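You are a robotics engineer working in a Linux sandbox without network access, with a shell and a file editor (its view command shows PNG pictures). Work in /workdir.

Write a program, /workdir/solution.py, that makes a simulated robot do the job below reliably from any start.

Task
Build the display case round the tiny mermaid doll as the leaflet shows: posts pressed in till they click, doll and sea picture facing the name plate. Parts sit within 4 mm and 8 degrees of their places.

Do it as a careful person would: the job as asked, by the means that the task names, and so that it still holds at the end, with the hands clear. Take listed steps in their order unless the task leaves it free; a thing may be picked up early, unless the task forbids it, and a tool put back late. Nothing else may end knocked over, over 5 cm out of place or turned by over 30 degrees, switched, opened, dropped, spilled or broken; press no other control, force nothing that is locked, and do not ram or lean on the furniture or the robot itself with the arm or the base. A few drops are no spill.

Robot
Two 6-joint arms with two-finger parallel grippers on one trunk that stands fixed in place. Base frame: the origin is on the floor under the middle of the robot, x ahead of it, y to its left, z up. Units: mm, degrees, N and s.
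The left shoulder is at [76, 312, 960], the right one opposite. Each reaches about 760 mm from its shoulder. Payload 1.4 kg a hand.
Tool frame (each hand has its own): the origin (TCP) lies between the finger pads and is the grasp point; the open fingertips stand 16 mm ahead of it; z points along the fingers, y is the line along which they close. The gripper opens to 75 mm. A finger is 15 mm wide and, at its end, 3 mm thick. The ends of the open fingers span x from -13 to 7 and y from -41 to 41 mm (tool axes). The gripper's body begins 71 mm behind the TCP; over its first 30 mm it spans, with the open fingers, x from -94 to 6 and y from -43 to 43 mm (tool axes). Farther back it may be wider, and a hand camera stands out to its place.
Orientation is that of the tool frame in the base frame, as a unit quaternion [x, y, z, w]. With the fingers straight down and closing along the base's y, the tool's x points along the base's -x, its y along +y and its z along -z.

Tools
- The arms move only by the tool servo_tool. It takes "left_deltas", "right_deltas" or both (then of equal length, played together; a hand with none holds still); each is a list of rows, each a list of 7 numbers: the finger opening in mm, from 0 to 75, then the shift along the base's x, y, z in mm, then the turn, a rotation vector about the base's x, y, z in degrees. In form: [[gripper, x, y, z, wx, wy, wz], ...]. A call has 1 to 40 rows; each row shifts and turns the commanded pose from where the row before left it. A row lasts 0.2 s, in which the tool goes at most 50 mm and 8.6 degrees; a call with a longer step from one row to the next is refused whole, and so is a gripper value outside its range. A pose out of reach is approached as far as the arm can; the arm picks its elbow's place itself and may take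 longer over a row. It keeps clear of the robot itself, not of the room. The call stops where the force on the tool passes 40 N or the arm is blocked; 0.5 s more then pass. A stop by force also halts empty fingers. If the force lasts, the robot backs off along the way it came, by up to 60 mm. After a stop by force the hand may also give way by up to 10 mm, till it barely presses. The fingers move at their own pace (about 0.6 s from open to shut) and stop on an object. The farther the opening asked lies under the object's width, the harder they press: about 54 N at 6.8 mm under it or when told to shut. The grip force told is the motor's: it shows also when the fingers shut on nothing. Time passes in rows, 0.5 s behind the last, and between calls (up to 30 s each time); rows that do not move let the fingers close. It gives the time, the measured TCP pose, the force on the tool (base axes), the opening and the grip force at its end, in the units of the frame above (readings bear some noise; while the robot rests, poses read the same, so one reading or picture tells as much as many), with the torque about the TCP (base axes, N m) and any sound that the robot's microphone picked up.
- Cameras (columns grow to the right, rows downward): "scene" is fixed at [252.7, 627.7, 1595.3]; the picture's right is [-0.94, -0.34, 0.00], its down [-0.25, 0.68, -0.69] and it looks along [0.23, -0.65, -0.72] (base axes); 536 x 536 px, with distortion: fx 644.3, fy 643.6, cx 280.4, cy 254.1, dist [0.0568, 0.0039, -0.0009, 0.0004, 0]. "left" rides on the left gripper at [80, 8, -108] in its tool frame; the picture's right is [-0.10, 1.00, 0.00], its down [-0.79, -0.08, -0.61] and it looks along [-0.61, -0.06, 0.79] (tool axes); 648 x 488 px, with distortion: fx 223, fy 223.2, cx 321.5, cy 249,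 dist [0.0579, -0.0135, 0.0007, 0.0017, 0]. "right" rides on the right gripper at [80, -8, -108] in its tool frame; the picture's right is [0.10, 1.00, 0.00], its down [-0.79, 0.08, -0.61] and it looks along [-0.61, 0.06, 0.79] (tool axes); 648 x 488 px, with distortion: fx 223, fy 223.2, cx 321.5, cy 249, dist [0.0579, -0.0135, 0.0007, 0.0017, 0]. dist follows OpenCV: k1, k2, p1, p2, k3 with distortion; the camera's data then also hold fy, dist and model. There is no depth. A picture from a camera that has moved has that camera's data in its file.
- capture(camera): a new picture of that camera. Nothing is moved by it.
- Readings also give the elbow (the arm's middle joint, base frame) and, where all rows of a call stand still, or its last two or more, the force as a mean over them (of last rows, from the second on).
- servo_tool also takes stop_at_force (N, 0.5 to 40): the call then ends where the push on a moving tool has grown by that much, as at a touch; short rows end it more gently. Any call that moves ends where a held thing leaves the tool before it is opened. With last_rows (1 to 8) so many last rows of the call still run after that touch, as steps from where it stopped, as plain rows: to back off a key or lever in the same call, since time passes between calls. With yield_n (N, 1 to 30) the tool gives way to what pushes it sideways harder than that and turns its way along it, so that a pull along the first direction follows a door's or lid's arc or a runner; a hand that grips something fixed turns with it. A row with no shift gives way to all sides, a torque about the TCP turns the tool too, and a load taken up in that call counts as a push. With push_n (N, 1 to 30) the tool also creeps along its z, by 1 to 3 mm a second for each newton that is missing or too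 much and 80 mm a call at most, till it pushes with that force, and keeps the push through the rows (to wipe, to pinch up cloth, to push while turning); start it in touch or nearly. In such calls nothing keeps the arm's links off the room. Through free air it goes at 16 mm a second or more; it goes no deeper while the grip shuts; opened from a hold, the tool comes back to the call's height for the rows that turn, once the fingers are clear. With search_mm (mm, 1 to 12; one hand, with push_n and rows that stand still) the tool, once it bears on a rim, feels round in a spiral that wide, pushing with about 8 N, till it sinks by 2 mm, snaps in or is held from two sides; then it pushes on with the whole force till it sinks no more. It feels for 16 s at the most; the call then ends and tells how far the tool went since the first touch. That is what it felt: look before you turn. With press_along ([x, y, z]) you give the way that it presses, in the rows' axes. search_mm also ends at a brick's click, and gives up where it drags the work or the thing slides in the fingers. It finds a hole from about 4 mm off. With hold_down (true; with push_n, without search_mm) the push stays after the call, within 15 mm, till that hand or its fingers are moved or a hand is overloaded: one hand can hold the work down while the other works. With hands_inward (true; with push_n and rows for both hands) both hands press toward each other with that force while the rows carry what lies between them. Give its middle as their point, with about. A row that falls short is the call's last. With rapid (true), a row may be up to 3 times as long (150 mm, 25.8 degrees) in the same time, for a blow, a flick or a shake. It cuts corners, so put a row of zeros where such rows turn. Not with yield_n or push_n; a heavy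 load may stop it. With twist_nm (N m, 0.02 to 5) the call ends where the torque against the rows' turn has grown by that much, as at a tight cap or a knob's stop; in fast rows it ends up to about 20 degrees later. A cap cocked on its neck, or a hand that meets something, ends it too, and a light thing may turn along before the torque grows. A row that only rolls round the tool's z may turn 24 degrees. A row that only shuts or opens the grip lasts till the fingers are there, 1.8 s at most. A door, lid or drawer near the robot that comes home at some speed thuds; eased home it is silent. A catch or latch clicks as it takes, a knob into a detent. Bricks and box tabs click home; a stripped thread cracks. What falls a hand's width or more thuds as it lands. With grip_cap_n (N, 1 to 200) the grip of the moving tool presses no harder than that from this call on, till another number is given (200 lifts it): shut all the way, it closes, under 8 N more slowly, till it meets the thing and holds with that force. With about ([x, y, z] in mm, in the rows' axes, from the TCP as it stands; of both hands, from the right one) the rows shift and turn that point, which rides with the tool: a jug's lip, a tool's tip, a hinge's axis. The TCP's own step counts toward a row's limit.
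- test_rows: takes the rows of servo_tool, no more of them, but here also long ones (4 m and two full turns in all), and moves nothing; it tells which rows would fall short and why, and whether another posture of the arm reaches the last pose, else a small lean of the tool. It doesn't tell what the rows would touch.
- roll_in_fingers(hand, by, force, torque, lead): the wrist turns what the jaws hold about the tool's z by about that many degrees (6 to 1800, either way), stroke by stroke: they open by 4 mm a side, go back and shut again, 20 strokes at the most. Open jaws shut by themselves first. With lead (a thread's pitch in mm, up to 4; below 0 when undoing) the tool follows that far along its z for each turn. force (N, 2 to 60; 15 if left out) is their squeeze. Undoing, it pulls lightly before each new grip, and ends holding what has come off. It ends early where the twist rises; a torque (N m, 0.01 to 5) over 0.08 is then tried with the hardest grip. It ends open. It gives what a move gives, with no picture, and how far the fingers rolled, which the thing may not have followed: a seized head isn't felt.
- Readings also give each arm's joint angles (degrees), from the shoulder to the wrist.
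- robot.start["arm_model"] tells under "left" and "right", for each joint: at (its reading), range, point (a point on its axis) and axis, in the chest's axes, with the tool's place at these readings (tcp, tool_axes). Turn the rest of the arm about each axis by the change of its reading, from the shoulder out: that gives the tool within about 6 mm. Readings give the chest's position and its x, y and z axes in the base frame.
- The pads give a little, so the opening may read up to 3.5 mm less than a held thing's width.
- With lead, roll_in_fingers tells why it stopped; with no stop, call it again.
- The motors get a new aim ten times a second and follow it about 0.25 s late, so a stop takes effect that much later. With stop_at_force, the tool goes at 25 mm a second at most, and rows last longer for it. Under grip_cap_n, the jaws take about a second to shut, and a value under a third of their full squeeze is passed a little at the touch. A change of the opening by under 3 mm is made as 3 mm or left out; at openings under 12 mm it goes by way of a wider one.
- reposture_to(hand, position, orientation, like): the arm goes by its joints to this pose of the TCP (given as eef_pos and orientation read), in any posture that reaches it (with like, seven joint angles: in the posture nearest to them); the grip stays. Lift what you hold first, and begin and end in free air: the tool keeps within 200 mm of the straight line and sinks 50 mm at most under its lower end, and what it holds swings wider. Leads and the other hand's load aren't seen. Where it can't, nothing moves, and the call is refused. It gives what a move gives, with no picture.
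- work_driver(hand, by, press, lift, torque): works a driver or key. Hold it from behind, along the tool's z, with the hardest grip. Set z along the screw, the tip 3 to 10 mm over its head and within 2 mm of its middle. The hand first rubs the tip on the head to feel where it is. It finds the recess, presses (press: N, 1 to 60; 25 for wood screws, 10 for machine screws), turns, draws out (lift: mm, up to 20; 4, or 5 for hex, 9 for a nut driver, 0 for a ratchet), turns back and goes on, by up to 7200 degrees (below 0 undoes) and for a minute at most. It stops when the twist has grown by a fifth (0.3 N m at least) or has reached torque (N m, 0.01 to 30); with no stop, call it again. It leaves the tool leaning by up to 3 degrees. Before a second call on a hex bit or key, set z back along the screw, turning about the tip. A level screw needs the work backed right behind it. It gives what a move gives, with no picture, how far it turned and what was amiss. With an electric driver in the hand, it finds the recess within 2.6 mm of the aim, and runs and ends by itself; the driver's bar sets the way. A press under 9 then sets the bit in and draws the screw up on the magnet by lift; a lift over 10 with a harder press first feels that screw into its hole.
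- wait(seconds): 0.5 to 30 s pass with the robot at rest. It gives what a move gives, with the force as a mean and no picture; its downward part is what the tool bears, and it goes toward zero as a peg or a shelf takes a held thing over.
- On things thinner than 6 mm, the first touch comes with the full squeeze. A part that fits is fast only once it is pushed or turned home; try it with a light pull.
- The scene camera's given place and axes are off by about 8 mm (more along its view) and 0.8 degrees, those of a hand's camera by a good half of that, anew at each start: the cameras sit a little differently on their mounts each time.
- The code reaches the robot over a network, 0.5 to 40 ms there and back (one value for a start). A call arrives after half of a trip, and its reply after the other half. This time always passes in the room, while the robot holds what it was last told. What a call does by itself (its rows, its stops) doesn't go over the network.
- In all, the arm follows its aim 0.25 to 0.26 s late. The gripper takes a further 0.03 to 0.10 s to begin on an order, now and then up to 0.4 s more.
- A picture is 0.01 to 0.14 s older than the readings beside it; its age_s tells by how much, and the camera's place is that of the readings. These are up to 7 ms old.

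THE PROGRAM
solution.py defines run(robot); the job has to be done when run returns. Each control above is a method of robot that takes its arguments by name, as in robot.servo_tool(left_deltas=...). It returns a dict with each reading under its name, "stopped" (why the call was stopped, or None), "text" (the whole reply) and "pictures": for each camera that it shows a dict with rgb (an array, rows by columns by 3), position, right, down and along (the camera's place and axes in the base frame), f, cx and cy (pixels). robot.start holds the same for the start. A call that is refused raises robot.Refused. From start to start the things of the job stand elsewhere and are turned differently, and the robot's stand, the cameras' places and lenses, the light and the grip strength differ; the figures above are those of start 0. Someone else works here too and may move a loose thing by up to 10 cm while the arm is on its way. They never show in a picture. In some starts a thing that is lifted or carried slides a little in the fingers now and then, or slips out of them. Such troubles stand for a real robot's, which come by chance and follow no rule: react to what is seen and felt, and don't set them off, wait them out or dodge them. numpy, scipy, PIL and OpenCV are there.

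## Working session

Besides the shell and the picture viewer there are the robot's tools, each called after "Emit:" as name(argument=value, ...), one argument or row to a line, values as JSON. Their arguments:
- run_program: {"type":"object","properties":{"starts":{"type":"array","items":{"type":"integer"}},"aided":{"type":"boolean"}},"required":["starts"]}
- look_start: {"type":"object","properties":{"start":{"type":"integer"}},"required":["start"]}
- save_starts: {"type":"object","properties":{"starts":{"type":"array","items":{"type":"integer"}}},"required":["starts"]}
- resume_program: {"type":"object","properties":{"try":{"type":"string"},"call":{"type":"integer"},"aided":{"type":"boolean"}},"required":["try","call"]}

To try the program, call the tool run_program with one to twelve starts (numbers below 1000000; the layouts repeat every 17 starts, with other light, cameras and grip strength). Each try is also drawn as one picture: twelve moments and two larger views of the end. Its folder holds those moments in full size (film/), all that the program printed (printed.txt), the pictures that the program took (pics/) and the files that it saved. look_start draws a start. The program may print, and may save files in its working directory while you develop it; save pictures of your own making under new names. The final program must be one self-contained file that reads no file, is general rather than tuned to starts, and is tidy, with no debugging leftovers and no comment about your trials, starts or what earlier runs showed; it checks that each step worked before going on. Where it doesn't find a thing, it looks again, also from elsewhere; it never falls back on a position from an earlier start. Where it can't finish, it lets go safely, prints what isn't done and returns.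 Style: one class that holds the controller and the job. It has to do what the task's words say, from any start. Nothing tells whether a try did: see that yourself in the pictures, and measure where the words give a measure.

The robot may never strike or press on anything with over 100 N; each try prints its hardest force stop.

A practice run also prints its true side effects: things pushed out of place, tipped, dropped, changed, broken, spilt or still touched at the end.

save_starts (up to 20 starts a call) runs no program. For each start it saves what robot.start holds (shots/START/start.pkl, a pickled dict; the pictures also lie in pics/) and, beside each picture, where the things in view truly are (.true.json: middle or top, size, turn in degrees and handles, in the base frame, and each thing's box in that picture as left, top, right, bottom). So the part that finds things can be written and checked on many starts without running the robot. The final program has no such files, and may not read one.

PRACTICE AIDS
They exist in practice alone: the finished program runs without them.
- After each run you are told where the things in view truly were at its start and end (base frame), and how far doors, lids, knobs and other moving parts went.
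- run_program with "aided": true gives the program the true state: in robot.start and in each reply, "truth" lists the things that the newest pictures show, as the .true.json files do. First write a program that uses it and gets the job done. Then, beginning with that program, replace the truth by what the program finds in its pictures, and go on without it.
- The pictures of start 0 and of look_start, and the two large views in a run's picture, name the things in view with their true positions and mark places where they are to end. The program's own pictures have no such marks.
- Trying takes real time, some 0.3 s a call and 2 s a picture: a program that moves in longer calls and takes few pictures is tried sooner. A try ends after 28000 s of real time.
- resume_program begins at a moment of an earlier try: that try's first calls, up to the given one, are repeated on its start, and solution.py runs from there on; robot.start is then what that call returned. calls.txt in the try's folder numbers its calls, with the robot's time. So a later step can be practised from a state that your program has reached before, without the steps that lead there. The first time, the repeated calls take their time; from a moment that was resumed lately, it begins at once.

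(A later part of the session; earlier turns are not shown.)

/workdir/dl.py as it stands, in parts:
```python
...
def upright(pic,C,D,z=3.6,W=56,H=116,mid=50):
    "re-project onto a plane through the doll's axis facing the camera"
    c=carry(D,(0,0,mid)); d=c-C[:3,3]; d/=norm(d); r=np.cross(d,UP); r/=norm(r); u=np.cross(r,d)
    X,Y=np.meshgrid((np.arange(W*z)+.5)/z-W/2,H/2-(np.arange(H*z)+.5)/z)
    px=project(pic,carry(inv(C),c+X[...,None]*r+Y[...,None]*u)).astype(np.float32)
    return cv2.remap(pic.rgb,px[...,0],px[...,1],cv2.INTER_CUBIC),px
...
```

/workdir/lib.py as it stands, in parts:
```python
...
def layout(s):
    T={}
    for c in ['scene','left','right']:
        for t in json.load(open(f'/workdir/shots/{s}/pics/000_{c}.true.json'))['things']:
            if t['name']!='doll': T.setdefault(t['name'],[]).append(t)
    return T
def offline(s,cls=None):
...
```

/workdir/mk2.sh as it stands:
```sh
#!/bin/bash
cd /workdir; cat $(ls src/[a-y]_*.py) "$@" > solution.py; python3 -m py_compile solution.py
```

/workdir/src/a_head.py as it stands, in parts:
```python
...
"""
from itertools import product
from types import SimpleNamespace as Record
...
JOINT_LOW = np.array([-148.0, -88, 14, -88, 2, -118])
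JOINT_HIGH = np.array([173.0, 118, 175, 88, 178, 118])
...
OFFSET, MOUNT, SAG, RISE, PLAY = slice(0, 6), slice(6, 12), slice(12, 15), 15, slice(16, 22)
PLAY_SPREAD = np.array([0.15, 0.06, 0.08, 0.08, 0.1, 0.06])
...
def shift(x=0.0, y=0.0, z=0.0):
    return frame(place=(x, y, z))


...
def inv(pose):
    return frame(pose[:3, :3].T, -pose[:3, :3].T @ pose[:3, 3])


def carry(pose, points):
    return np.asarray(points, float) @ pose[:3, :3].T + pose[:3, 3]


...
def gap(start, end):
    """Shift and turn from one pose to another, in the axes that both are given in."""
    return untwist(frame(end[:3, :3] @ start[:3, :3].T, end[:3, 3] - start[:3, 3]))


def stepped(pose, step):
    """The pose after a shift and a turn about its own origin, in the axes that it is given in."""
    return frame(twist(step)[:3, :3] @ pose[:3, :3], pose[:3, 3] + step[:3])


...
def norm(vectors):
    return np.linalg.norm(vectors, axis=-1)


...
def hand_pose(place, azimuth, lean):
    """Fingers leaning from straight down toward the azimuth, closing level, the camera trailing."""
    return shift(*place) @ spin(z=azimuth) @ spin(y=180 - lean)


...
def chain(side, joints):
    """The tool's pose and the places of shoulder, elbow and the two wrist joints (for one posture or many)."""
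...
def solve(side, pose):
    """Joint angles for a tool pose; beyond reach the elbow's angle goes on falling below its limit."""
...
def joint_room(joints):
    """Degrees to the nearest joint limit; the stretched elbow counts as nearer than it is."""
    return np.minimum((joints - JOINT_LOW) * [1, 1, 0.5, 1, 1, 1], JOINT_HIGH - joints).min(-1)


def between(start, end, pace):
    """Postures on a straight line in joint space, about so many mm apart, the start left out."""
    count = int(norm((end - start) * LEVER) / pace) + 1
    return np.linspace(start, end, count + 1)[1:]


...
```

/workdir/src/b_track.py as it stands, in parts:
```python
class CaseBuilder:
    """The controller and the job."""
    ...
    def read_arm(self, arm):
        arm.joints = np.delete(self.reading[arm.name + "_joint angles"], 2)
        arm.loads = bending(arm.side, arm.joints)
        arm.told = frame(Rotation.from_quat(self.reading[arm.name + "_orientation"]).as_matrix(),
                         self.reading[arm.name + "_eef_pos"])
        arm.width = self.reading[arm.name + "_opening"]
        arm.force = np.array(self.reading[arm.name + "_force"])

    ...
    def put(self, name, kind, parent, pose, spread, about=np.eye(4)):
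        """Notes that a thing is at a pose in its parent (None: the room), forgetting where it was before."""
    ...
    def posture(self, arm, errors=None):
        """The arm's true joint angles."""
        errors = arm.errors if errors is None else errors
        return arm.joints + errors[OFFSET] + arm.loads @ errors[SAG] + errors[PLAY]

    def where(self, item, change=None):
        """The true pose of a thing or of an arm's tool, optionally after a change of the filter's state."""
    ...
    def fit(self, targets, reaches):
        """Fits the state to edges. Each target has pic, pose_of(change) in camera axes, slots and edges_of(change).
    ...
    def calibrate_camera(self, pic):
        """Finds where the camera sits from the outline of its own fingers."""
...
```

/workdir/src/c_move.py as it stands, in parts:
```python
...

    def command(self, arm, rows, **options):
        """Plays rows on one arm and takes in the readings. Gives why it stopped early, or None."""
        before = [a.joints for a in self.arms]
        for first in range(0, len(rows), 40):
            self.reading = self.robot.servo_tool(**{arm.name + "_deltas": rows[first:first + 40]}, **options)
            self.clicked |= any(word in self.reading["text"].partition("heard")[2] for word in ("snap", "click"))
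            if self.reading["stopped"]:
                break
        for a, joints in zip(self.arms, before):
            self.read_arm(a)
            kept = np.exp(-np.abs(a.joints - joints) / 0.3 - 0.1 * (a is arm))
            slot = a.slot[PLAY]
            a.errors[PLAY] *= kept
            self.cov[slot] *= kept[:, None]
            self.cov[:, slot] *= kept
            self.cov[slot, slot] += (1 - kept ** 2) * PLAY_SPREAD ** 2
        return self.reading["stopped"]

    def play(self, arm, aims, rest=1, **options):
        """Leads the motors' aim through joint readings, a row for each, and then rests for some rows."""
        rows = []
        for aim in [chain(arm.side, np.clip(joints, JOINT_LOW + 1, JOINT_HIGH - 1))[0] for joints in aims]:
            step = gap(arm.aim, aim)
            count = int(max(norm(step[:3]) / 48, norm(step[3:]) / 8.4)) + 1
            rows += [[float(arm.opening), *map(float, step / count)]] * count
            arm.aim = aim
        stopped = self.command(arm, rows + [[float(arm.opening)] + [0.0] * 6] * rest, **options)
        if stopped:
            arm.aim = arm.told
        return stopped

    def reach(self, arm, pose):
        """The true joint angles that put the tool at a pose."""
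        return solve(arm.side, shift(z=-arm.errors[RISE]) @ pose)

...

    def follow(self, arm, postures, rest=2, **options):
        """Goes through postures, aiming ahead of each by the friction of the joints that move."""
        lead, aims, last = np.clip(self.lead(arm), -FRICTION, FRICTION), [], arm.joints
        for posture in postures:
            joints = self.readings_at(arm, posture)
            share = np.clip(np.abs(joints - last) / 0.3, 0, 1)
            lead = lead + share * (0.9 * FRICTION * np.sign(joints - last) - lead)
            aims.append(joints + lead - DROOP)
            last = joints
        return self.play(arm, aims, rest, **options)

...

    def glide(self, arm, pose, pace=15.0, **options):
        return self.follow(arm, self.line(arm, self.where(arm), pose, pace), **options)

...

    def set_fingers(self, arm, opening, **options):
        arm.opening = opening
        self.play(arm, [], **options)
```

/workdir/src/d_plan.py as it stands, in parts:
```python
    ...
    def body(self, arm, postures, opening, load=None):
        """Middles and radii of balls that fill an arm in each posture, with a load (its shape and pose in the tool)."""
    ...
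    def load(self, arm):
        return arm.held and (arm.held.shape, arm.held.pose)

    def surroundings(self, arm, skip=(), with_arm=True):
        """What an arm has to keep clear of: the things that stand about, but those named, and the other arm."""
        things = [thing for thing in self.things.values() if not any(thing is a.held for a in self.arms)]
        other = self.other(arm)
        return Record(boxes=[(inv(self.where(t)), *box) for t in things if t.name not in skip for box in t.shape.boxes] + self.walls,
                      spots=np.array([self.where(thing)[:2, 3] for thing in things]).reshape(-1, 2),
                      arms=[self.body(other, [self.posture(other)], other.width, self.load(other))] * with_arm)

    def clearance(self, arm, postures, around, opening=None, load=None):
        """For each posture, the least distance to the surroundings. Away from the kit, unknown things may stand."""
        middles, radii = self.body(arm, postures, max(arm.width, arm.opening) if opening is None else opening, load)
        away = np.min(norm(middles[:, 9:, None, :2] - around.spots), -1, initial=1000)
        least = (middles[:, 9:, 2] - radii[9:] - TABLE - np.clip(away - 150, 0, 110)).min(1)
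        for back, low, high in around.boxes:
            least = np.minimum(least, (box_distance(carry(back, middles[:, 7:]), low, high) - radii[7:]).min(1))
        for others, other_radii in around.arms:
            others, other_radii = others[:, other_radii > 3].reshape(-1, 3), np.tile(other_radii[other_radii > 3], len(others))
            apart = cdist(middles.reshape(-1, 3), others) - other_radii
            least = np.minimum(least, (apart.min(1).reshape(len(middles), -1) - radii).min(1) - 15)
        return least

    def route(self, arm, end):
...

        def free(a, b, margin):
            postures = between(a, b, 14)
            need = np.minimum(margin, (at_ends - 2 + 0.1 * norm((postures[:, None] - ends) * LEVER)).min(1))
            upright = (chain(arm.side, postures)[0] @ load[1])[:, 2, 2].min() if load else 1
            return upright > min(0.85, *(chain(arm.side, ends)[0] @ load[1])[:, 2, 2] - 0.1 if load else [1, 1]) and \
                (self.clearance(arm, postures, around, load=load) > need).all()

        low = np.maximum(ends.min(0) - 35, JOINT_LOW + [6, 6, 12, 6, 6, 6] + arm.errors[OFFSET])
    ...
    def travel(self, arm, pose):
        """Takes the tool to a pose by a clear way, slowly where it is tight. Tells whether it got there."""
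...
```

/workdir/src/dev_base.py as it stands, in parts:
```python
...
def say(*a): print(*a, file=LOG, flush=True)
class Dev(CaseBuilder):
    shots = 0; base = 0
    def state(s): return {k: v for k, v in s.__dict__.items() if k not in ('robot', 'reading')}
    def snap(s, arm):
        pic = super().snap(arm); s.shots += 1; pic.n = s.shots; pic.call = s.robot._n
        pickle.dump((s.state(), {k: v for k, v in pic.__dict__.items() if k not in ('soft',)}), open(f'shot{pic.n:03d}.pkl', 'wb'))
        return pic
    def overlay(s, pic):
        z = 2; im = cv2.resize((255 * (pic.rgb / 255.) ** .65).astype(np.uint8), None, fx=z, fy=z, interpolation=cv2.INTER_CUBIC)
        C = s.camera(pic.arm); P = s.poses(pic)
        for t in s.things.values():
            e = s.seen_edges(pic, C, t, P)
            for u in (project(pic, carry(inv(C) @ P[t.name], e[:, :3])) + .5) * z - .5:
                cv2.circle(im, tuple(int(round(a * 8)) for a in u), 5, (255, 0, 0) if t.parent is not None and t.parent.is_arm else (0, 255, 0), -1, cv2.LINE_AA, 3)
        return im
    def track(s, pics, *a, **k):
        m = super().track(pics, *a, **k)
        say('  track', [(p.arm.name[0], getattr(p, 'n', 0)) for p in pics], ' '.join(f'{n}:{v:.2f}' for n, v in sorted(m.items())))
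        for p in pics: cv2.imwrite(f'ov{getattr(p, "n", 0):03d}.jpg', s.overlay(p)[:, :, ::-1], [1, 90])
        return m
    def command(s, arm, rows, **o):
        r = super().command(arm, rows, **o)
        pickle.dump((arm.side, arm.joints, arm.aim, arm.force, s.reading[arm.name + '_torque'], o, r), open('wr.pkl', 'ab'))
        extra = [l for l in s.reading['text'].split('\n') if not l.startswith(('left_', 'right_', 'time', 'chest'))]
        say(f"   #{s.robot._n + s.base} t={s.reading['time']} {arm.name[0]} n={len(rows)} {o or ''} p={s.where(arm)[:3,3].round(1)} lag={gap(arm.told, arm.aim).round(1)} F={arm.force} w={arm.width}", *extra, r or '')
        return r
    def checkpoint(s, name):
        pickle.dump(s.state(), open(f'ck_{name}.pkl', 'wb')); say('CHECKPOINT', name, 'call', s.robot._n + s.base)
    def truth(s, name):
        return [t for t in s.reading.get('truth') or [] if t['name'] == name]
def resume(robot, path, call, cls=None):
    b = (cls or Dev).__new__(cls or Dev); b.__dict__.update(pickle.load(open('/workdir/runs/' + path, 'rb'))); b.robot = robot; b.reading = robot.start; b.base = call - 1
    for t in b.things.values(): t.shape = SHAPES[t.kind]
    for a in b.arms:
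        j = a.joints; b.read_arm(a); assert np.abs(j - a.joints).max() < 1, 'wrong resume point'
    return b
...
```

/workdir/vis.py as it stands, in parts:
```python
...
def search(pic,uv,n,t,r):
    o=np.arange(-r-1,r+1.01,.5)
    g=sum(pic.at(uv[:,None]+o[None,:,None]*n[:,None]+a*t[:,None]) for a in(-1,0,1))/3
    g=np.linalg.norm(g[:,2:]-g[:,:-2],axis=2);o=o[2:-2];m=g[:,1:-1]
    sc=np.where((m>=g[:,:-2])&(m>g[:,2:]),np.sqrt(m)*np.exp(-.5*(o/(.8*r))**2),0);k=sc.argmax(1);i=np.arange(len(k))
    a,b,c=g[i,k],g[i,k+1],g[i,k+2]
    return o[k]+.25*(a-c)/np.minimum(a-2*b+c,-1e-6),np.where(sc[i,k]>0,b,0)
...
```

```bash
cd /workdir; cut -c1-900 runs/015_start0/log.txt
```

```text
route(left,[31.29 19.   77.52 64.74 97.13 20.11]) -> <(14, 6)> cpu0.0 
   #2 t=3.8 l n=16  p=[398.4  98.8 997.8] lag=[ 6.1 -2.2 15.4 -1.6 -3.3  0.6] F=[-0.3  0.4 -2.7] w=75.1 left joints allow a turn about the tool's z of: [140.0, -100.0] 
{'stopped': None, 'text': 'right hand would fall short: row 14, 15, 16, 17, 18, 19, 20, 21, 22, 23, 24, 25, 26 (row 14: the arm would meet the other arm; short by 10.0 mm and 1.0 degrees; no clear posture reaches the last pose from here)', 'right hand would fall short': 'row 14, 15, 16, 17, 18, 19, 20, 21, 22, 23, 24, 25, 26 (row 14: the arm would meet the other arm; short by 10.0 mm and 1.0 degrees; no clear posture reaches the last pose from here)'}
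every row is in reach
   #5 t=5.0 r n=3  p=[ 358.2 -141.8  953.5] lag=[ 3.7  2.4 -1.  -0.5 -0.3 -0.2] F=[-6.4 -4.2 -2.2] w=75.1 right joints allow a turn about the tool's z of: [90.0, -150.0] 
clear [96.66]
   #6 t=6.1 r n=3  p=[ 361.6 -121.3  957.1] lag=[ 3.3  1.6 -1.4 -0.6 -0.1 -0.2] F=[-8.1 -3.4 -3.3] w=75.1 right joints allow a turn about the tool's z of: [90.0, -150.0] 
clear [86.75]
   #7 t=7.2 r n=3  p=[367.7 -99.8 960.5] lag=[ 0.3  0.5 -1.6 -0.7  0.2 -0.1] F=[-5.8 -4.1 -2.8] w=75.1 right joints allow a turn about the tool's z of: [90.0, -150.0] 
clear [64.18]
   #8 t=8.3 r n=3  p=[369.5 -80.5 964.6] lag=[ 1.5  0.7 -1.8 -0.8  0.3 -0.2] F=[-5.6 -6.1 -3.1] w=75.1 right joints allow a turn about the tool's z of: [90.0, -50.0] 
clear [43.49]
   #9 t=9.5 r n=3  p=[373.5 -60.2 968.9] lag=[ 0.7  0.4 -2.  -0.8 -0.  -0.3] F=[-7.1 -5.8 -4.3] w=75.1 right joints allow a turn about the tool's z of: [80.0, -30.0] 
clear [21.87]
   #10 t=10.6 r n=3  p=[377.6 -40.1 973.2] lag=[-0.2  0.3 -3.1 -0.9  0.2 -0.3] F=[-7.5 -6.6 -4.5] w=75.1 right joints allow a turn about the tool's z of: [80.0, -10.0] 
clear [0.87]
   #11 t=11.5 r n=3  p=[377.4 -31.2 976. ] lag=[ 3.2 11.2 -1.7 -0.8 -0.6  0.2] F=[-7.1 -7.  -4.7] w=75.1 right hand out of reach, approached as far as the arm can: row 2 (row 2: the arm would meet the other arm; short by 10.0 mm and 1.0 degrees) right joints allow a turn about the tool's z of: [80.0, 0.0] 
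clear [-8.95]
   #12 t=12.2 r n=3  p=[377.4 -31.1 975.3] lag=[ 6.3 31.2  2.2 -0.7 -2.1  0.9] F=[-8.  -6.5 -4.2] w=75.1 right hand out of reach, approached as far as the arm can: row 1 (row 1: the arm would meet the other arm; short by 10.0 mm and 1.0 degrees) right joints allow a turn about the tool's z of: [80.0, 0.0] 
clear [-8.67]
   #13 t=13.0 r n=3  p=[377.4 -31.1 975.3] lag=[ 9.4 51.1  6.  -0.6 -3.7  1.6] F=[-7.6 -7.4 -4.6] w=75.1 right hand out of reach, approached as far as the arm can: row 1 (row 1: the arm would meet the other arm; short by 10.0 mm and 1.0 degrees) right joints allow a turn about the tool's z of: [80.0, 0.0] 
clear [-8.67]
   #14 t=13.7 r n=3  p=[377.4 -31.1 975.3] lag=[12.4 70.9  9.7 -0.5 -5.2  2.3] F=[-7.5 -6.6 -3.3] w=75.1 right hand out of reach, approached as far as the arm can: row 1 (row 1: the arm would meet the other arm; short by 10.0 mm and 1.0 degrees) right joints allow a turn about the tool's z of: [80.0, 0.0] 
clear [-8.67]
time: 13.7
left_eef_pos: [400.7, 97.7, 1003.6]
left_orientation: [0.086, 0.98, -0.017, 0.179]
left_force: [1.4, 0.2, -2.9]
left_torque: [0.0, 0.1, -0.06]
left_opening: 75.1
left_gripper_force: 0.1
left_joint angles: [31.6, 18.9, 0.0, 77.0, 64.8, 97.3, 20.3]
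left_elbow: [149.9, 245.1, 1210.2]
right_eef_pos: [378.2, -30.6, 978.9]
right_orientation: [-0.046, 0.995, 0.018, 0.089]
right_force: [-7.5, -6.6, -3.3]
right_torque: [0.11, -0.02, 0.05]
right_opening: 75.1
right_gripper_force: 0.1
right_joint angles: [38.7, 33.3, 0.0, 60.8, 76.5, 94.3, 33.0]
right_elbow: [189.1, -196.9, 1181.0]
right hand out of reach, approached as far as the arm can: row 1 (row 1: the arm would meet the other arm; short by 10.0 mm and 1.0 degrees)
right joints allow a turn about the tool's z of: [80.0, 0.0]
chest position: [-0.0, -0.0, 959.9]
chest axes: [[1.0, 0.0, 0.0], [0.0, 1.0, 0.0], [0.0, 0.0, 1.0]]
```

```bash
cd /workdir; cat > t7.py <<'E'
from lib import *
st,p=pickle.load(open('runs/014_start0/shot212.pkl','rb'))
b=CaseBuilder.__new__(CaseBuilder); b.__dict__.update(st); L,R=b.arms
print(L.joints,R.joints,b.where(L)[:3,3],b.where(R)[:3,3])
ar=b.surroundings(R); ar.boxes=[]
print(b.clearance(R,[b.posture(R)],ar))
m,r=b.body(R,[b.posture(R)],44); m2,r2=b.body(L,[b.posture(L)],20)
d=cdist(m[0],m2[0])-r[:,None]-r2; i,j=np.unravel_index(d.argmin(),d.shape); print(i,j,d.min(),m[0,i],r[i],m2[0,j],r2[j], carry(inv(b.where(R)),m[0,i]), carry(inv(b.where(L)),m2[0,j]))
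print(chain(1,b.posture(R))[1],chain(-1,b.posture(L))[1])
E
python3 t7.py
```

```text
[ 35.4  28.5  85.1  53.1  63.  -59.9] [ 31.7  16.7  67.4  49.4 102.6  36.9] [385.94  15.25 911.42] [ 478.35  -60.68 1102.6 ]
[53.05]
32 9 68.04723474429768 [ 425.69  -40.67 1166.26] 6.0 [ 379.3    68.79 1149.6 ] 46.0 [  0.  36. -77.] [ -72.53  -16.17 -232.63]
[[  77.19 -289.77  960.  ]
 [ 142.5  -250.89 1212.82]
 [ 346.78 -129.3  1297.12]
 [ 392.22 -102.25 1245.43]] [[  76.2   288.27  960.  ]
 [ 178.13  214.46 1192.07]
 [ 379.3    68.79 1148.07]
 [ 393.73   58.34 1076.3 ]]
```

```bash
cd /workdir; cat > src/dev_e2.py <<'E'
import re
def run(robot):
    b = Dev(robot); L, R = b.arms; rng = np.random.default_rng(0); out = []
    b.put('lid', 'lid', None, shift(612, -113, 730), np.zeros(6))
    b.travel(R, hand_pose((330, -330, 1080), 0, 20))
    for lp in (hand_pose((400, 40, 920), -10, 25), hand_pose((420, 20, 930), -90, 30), hand_pose((430, 60, 950), 60, 25), hand_pose((420, 0, 900), -60, 55), hand_pose((400, 20, 930), -120, 20)):
        b.travel(L, lp); ar = b.surroundings(R); ar.boxes = []; n = 0
        for it in range(3000):
            end = hand_pose(rng.uniform((330, -150, 880), (600, 200, 1200)), rng.uniform(-60, 140), rng.uniform(-20, 60))
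            qe = solve(1, end)
            if joint_room(qe) < 5: continue
            P = between(R.joints, qe, 5); c = b.clearance(R, P, ar)
            if c.min() > -15: continue
            k0 = np.argmax(c < 75); k1 = min(np.argmax(c < -15) + 4, k0 + 34, len(P) - 1)
            if k0 < 3: continue
            Q = [P[int(k0 * f)] for f in (.2, .4, .6, .8)] + list(P[k0:k1 + 1])
            poses = [R.aim] + [chain(1, q)[0] for q in Q]
            t = robot.test_rows(right_deltas=[[75.0, *map(float, gap(a, e))] for a, e in zip(poses, poses[1:])])['text']
            m = re.search(r'\(row (\d+): ([^;]*)', t)
            out.append((L.joints, np.array(Q), int(m[1]) - 1 if m else None, m[2] if m else t)); n += 1
            if n == 70: break
    pickle.dump(out, open('sc.pkl', 'wb'))
E
./mk2.sh src/dev_base.py src/dev_e2.py
```

```text
(no output)
```

Emit:
run_program(
  starts=[0],
  aided=true,
)

```text
start 0: the program ran to its end; ended at 36 s after 356 calls; force stops 0; side effects: none; picture: runs/016_start0/film.png
truly, at the start (base frame, mm): case plinth middle [434.0, 11.0, 741.0], turned -99.0 degrees; sea backdrop middle [563.0, 155.0, 791.0], turned -97.0 degrees; clear pane middle [518.0, 160.0, 791.0], turned -97.0 degrees; clear pane middle [474.0, 165.0, 791.0], turned -97.0 degrees; clear pane middle [429.0, 171.0, 791.0], turned -97.0 degrees; tiny mermaid doll middle [354.0, -130.0, 778.0], turned -67.0 degrees; case lid middle [612.0, -113.0, 749.0], turned -99.0 degrees; grooved post middle [452.0, -93.0, 800.0], turned -89.0 degrees; grooved post middle [508.0, -92.0, 800.0], turned -89.0 degrees; grooved post middle [453.0, -137.0, 800.0], turned -89.0 degrees; grooved post middle [509.0, -136.0, 800.0], turned -89.0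 degrees; post block middle [480.0, -115.0, 739.0], turned -89.0 degrees; photo printer middle [579.0, 487.0, 783.0], turned -9.0 degrees; closed laptop middle [550.0, 393.0, 738.0], turned -9.0 degrees; slotted block middle [496.0, 163.0, 740.0], turned -97.0 degrees
truly, at the end (base frame, mm): case plinth middle [434.0, 11.0, 741.0], turned -99.0 degrees; sea backdrop middle [563.0, 155.0, 791.0], turned -97.0 degrees; clear pane middle [518.0, 160.0, 791.0], turned -97.0 degrees; clear pane middle [474.0, 165.0, 791.0], turned -97.0 degrees; clear pane middle [429.0, 171.0, 791.0], turned -97.0 degrees; tiny mermaid doll middle [354.0, -130.0, 778.0], turned -67.0 degrees; case lid middle [612.0, -113.0, 749.0], turned -99.0 degrees; grooved post middle [452.0, -93.0, 800.0], turned -89.0 degrees; grooved post middle [508.0, -92.0, 800.0], turned -89.0 degrees; grooved post middle [453.0, -137.0, 800.0], turned -89.0 degrees; grooved post middle [509.0, -136.0, 800.0], turned -89.0 degrees; post block middle [480.0, -115.0, 739.0], turned -89.0 degrees; slotted block middle [496.0, 163.0, 740.0], turned -97.0 degrees; closed laptop middle [550.0, 393.0, 738.0], turned -9.0 degrees; display case leaflet middle [840.0, -30.0, 863.0], turned -98.0 degrees
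```

```bash
cd /workdir; cat > t7.py <<'E'
from lib import *
from collections import Counter
D=pickle.load(open('runs/016_start0/sc.pkl','rb')); print(Counter(d[3] for d in D))
b=offline(0); L,R=b.arms
for a in b.arms: a.errors[:]=0
rows=[]
for ql,Q,k,why in D:
    if k is None or 'other arm' not in why or k<5: continue
    m,r=b.body(R,[Q[k]],75); m2,r2=b.body(L,[ql],75)
    d=cdist(m[0],m2[0])-r[:,None]-r2; i,j=np.unravel_index(d.argmin(),d.shape)
    f=lambda i,m,s,q: f'link{i}' if i<10 else str(carry(inv(chain(s,q)[0]),m[0,i]).round())
    rows.append((d.min(),f(i,m,1,Q[k]),f(j,m2,-1,ql)))
rows.sort(reverse=True); print(np.percentile([r[0] for r in rows],[0,10,50,90,100]),len(rows))
for r in rows[:30]: print(r)
print(Counter(k for _,_,k,w in D if k is not None and k<5))
E
python3 t7.py
```

```text
Counter({'the arm would meet the other arm': 193, 'every row is in reach': 157})
[-18.28 -11.37  11.32  39.6   60.49] 193
(np.float64(60.492862684551056), '[-60.  49. -55.]', '[ -44.    0. -166.]')
(np.float64(57.47431474870745), '[-8. 39. 15.]', '[ -5. -49. -55.]')
(np.float64(56.26002493544388), '[ -5.  49. -55.]', '[ -44.    0. -166.]')
(np.float64(56.14362023305199), '[  0.  44. -26.]', '[  82.    0. -119.]')
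(np.float64(53.844424362539165), '[-8. 39. 15.]', '[-60. -49. -55.]')
(np.float64(53.78336404429016), '[ -8. -39.  14.]', '[-60. -49. -55.]')
(np.float64(51.690362581823834), '[  0.  44. -26.]', '[  82.    0. -119.]')
(np.float64(51.49707834032127), '[-16.  24. -92.]', '[ -5. -49. -55.]')
(np.float64(51.357500207659484), '[ -5.  49. -55.]', '[  82.    0. -119.]')
(np.float64(49.2997676731344), '[ -5.  49. -55.]', '[-72.  24. -92.]')
(np.float64(46.589020467436775), '[  0.  44. -26.]', '[-60.  49. -55.]')
(np.float64(46.3642189446027), '[ -5.  49. -55.]', 'link9')
(np.float64(45.76634832841438), '[ -5.  49. -55.]', '[-72.  24. -92.]')
(np.float64(45.462341933884915), '[ -2.  47. -39.]', '[  82.    0. -119.]')
(np.float64(44.88749769457482), '[ -5.  49. -55.]', '[ -44.    0. -166.]')
(np.float64(42.1307997125427), '[-12.  40.   9.]', '[-72. -24. -92.]')
(np.float64(41.67497529535824), '[  82.   -0. -119.]', '[-88. -12. -77.]')
(np.float64(40.74285894881804), '[-12.  44. -26.]', '[-88.  36. -77.]')
(np.float64(40.172190467332186), '[ -2.  47. -39.]', '[-72.  24. -92.]')
(np.float64(39.610020790605546), '[ -44.   -0. -166.]', 'link9')
(np.float64(39.535421886116154), '[  0.  44. -26.]', '[  82.    0. -119.]')
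(np.float64(38.11957142936289), '[-8. 39. 15.]', '[-60. -49. -55.]')
(np.float64(37.84648419515526), '[-8. 39. 14.]', '[-60. -49. -55.]')
(np.float64(37.60272536578526), '[ -5.  49. -55.]', '[ -44.    0. -120.]')
(np.float64(37.53845196194163), '[  82.    0. -119.]', '[  82.    0. -119.]')
(np.float64(37.26526595951594), '[-23.  49. -55.]', '[ -44.    0. -166.]')
(np.float64(36.531239408157795), '[ -5.  49. -55.]', '[-72.  24. -92.]')
(np.float64(36.27550768651199), '[-2. 41. -6.]', '[  82.    0. -119.]')
(np.float64(36.175172857168015), '[  82.    0. -119.]', '[-60.  49. -55.]')
(np.float64(36.11995853036781), '[-8. 39. 14.]', '[ -44.    0. -166.]')
Counter()
```

```bash
cd /workdir
python3 - <<'E'
from lib import *
for s in range(17):
    T=layout(s); f=lambda n:(lambda t:f"({t['centre'][0]:.0f},{t['centre'][1]:.0f},{t['yaw']:.0f})")(T[n][0]) if n in T else '-'
    print(s,'pl',f('case plinth'),'blk',f('post block'),'rack',f('slotted block'),'lid',f('case lid'),'doll',f('tiny mermaid doll'),'leaf',f('display case leaflet'),'lap',f('closed laptop'),[n for n in T if n not in('case plinth','post block','slotted block','case lid','tiny mermaid doll','display case leaflet','closed laptop','photo printer','grooved post','clear pane','sea backdrop')])
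E
```

```text
0 pl (434,11,-99) blk (480,-115,-89) rack (496,163,-97) lid (612,-113,-99) doll (354,-130,-67) leaf - lap (550,393,-9) []
1 pl (434,81,-99) blk (462,-59,-99) rack (500,235,-110) lid (612,-35,-97) doll (359,-37,-67) leaf - lap (550,464,-9) []
2 pl (399,264,-54) blk (526,193,-79) rack (360,438,-58) lid (612,303,-54) doll (418,121,-97) leaf (716,522,-57) lap (211,616,36) []
3 pl (434,-60,-99) blk (462,-200,-99) rack - lid (612,-183,-99) doll (354,-174,112) leaf - lap (550,322,-9) ['mermaid doll']
4 pl (434,81,-99) blk (452,-56,-131) rack (558,226,-103) lid (608,-35,-104) doll (363,-43,-69) leaf - lap (550,464,-9) []
5 pl (434,11,-99) blk - rack - lid (612,-112,-99) doll (609,84,-170) leaf - lap (550,393,-9) []
6 pl (434,152,-99) blk (462,12,-99) rack - lid (612,29,-99) doll (363,37,-63) leaf - lap (550,534,-9) []
7 pl (398,117,-99) blk (427,-23,-99) rack (493,272,-90) lid (576,-7,-99) doll (312,-9,-148) leaf - lap (514,499,-9) []
8 pl (434,81,-99) blk (462,-59,-99) rack (537,238,-93) lid (612,-42,-99) doll (367,-36,-57) leaf - lap (550,464,-9) []
9 pl (399,264,-54) blk (522,181,-72) rack (324,409,-45) lid (612,303,-54) doll (463,90,54) leaf (672,611,-45) lap (211,616,36) []
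10 pl (434,11,-99) blk (462,-129,-99) rack (501,179,-96) lid (618,-99,-98) doll (353,-136,-57) leaf - lap (550,393,-9) []
11 pl (398,117,-99) blk - rack - lid (576,-6,-99) doll (324,0,-65) leaf - lap (514,499,-9) []
12 pl (434,11,-99) blk - rack - lid (608,-107,-101) doll (363,-114,-69) leaf - lap (550,393,-9) []
13 pl (434,-60,-99) blk (456,-199,-102) rack (476,105,-97) lid (612,-183,-99) doll (355,-170,-45) leaf - lap (550,322,-9) ['mermaid doll']
14 pl (434,81,-99) blk - rack (478,253,-97) lid (612,-42,-99) doll (363,-43,-69) leaf - lap (550,464,-9) []
15 pl (436,80,-101) blk (461,-58,-97) rack (498,243,-94) lid (612,-42,-99) doll (346,-78,128) leaf - lap (550,464,-9) []
16 pl (399,264,-54) blk (518,185,-54) rack (357,435,-44) lid (612,303,-54) doll (432,126,-21) leaf - lap (211,616,36) []
```

```bash
cd /workdir; python3 - <<'E'
s=open('src/c_move.py').read()
a=s.index('    def command(self'); b=s.index('    def reach(self')
s=s[:a]+'''    def command(self, arm, aims):
        """Moves one arm's commanded pose through the aims, a row for each. Gives why it ended early, or None."""
        poses = [arm.aim] + aims
        rows = [[float(arm.opening), *map(float, gap(a, b))] for a, b in zip(poses, aims)]
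        self.reading = self.robot.servo_tool(**{arm.name + "_deltas": rows})
        self.clicked |= bool(re.search("heard.*(snap|click)", self.reading["text"]))
        for each in self.arms:
            before = each.joints
            self.read_arm(each)
            kept = np.exp(-np.abs(each.joints - before) / 0.3 - 0.1 * (each is arm))
            slot = each.slot[PLAY]
            each.errors[PLAY] *= kept
            self.cov[slot] *= kept[:, None]
            self.cov[:, slot] *= kept
            self.cov[slot, slot] += (1 - kept ** 2) * PLAY_SPREAD ** 2
        arm.aim = arm.told if self.reading["stopped"] else aims[-1]
        short = re.search(r"\\(row (\\d+):.*short by ([\\d.]+) mm and ([\\d.]+) degrees", self.reading["text"])
        if short and not self.reading["stopped"]:
            back = gap(poses[int(short[1])], poses[int(short[1]) - 1])
            share = (float(short[2]) + float(short[3])) / (norm(back[:3]) + norm(back[3:]) + 1e-6)
            arm.aim = stepped(poses[int(short[1])], back * min(share, 1))
        return self.reading["stopped"] or short and short[0]

    def play(self, arm, readings, rest=1):
        """Leads the motors' aim through joint readings and then rests for some rows. Gives why it ended early, or None."""
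        aims = [arm.aim]
        for joints in readings:
            last = aims[-1]
            step = gap(last, chain(arm.side, np.clip(joints, JOINT_LOW + 1, JOINT_HIGH - 1))[0])
            count = int(max(norm(step[:3]) / 48, norm(step[3:]) / 8.4)) + 1
            aims += [stepped(last, step * k / count) for k in range(1, count + 1)]
        aims = aims[1:] + aims[-1:] * rest
        return next(filter(None, (self.command(arm, aims[k:k + 40]) for k in range(0, len(aims), 40))), None)

'''+s[b:]
s=s.replace("rest=2, **options):","rest=2):").replace("rest, **options)","rest)").replace("pace=15.0, **options):","pace=15.0):").replace("pace), **options)","pace))").replace("def set_fingers(self, arm, opening, **options):","def set_fingers(self, arm, opening):").replace("self.play(arm, [], **options)","self.play(arm, [])")
open('src/c_move.py','w').write(s)
s=open('src/a_head.py').read()
s=s.replace("from itertools import product","import re\nfrom itertools import product")
open('src/a_head.py','w').write(s)
s=open('src/d_plan.py').read()
s=s.replace("- radii).min(1) - 15)","- radii).min(1) - 45)")
s=s.replace('''            upright = (chain(arm.side, postures)[0] @ load[1])[:, 2, 2].min() if load else 1
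            return upright > min(0.85, *(chain(arm.side, ends)[0] @ load[1])[:, 2, 2] - 0.1 if load else [1, 1]) and \\
                (self.clearance(arm, postures, around, load=load) > need).all()
''','''            return upright(postures) > min(0.85, upright(ends) - 0.1) and (self.clearance(arm, postures, around, load=load) > need).all()
''').replace('''        def free(a, b, margin):''','''        def upright(postures):
            return (chain(arm.side, postures)[0] @ load[1])[:, 2, 2].min() if load else 1

        def free(a, b, margin):''')
open('src/d_plan.py','w').write(s)
s=open('src/dev_base.py').read()
s=s.replace("def command(s, arm, rows, **o):\n        r = super().command(arm, rows, **o)","def command(s, arm, rows):\n        r = super().command(arm, rows); o = ''")
s=s.replace("if not l.startswith(('left_', 'right_', 'time', 'chest'))]","if not l.startswith(('left_', 'right_', 'time', 'chest', 'left joints', 'right joints', 'stops so far', 'truth'))]")
s=s.replace("pic.call = s.robot._n\n","pic.call = s.robot._n; pic.truth = s.last_truth\n")
open('src/dev_base.py','w').write(s)
E
python3 - <<'E'
s=open('/workdir/src/dev_base.py').read()
s=s.replace("class Dev(CaseBuilder):","""class Spy:
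    def __init__(s, robot): s.r = robot; s.start = robot.start; s.truth = robot.start.get('truth')
    def __getattr__(s, n): return getattr(s.r, n)
    def capture(s, **k):
        r = s.r.capture(**k); s.truth = r.get('truth'); return r
class Dev(CaseBuilder):""").replace("s.last_truth","s.robot.truth").replace("b.robot = robot;","b.robot = Spy(robot);")
s=s.replace("    def state(s):","    def __init__(s, robot): super().__init__(Spy(robot))\n    def state(s):")
open('/workdir/src/dev_base.py','w').write(s)
E
cat > src/dev_e2.py <<'E'
def run(robot):
    b = Dev(robot); L, R = b.arms
    b.put('lid', 'lid', None, shift(1612, -113, 730), np.zeros(6))
    for a in b.arms: say(b.calibrate_camera(b.snap(a)), a.errors[MOUNT])
    for a, y, az in ((L, 400, 0), (R, -170, 10), (R, 60, 15), (R, -150, 40), (L, 170, -10), (L, 380, -35)):
        b.travel(a, hand_pose((330, y, 1040), az, 18)); b.snap(a)
E
./mk2.sh src/dev_base.py src/dev_e2.py
```

```text
(no output)
```

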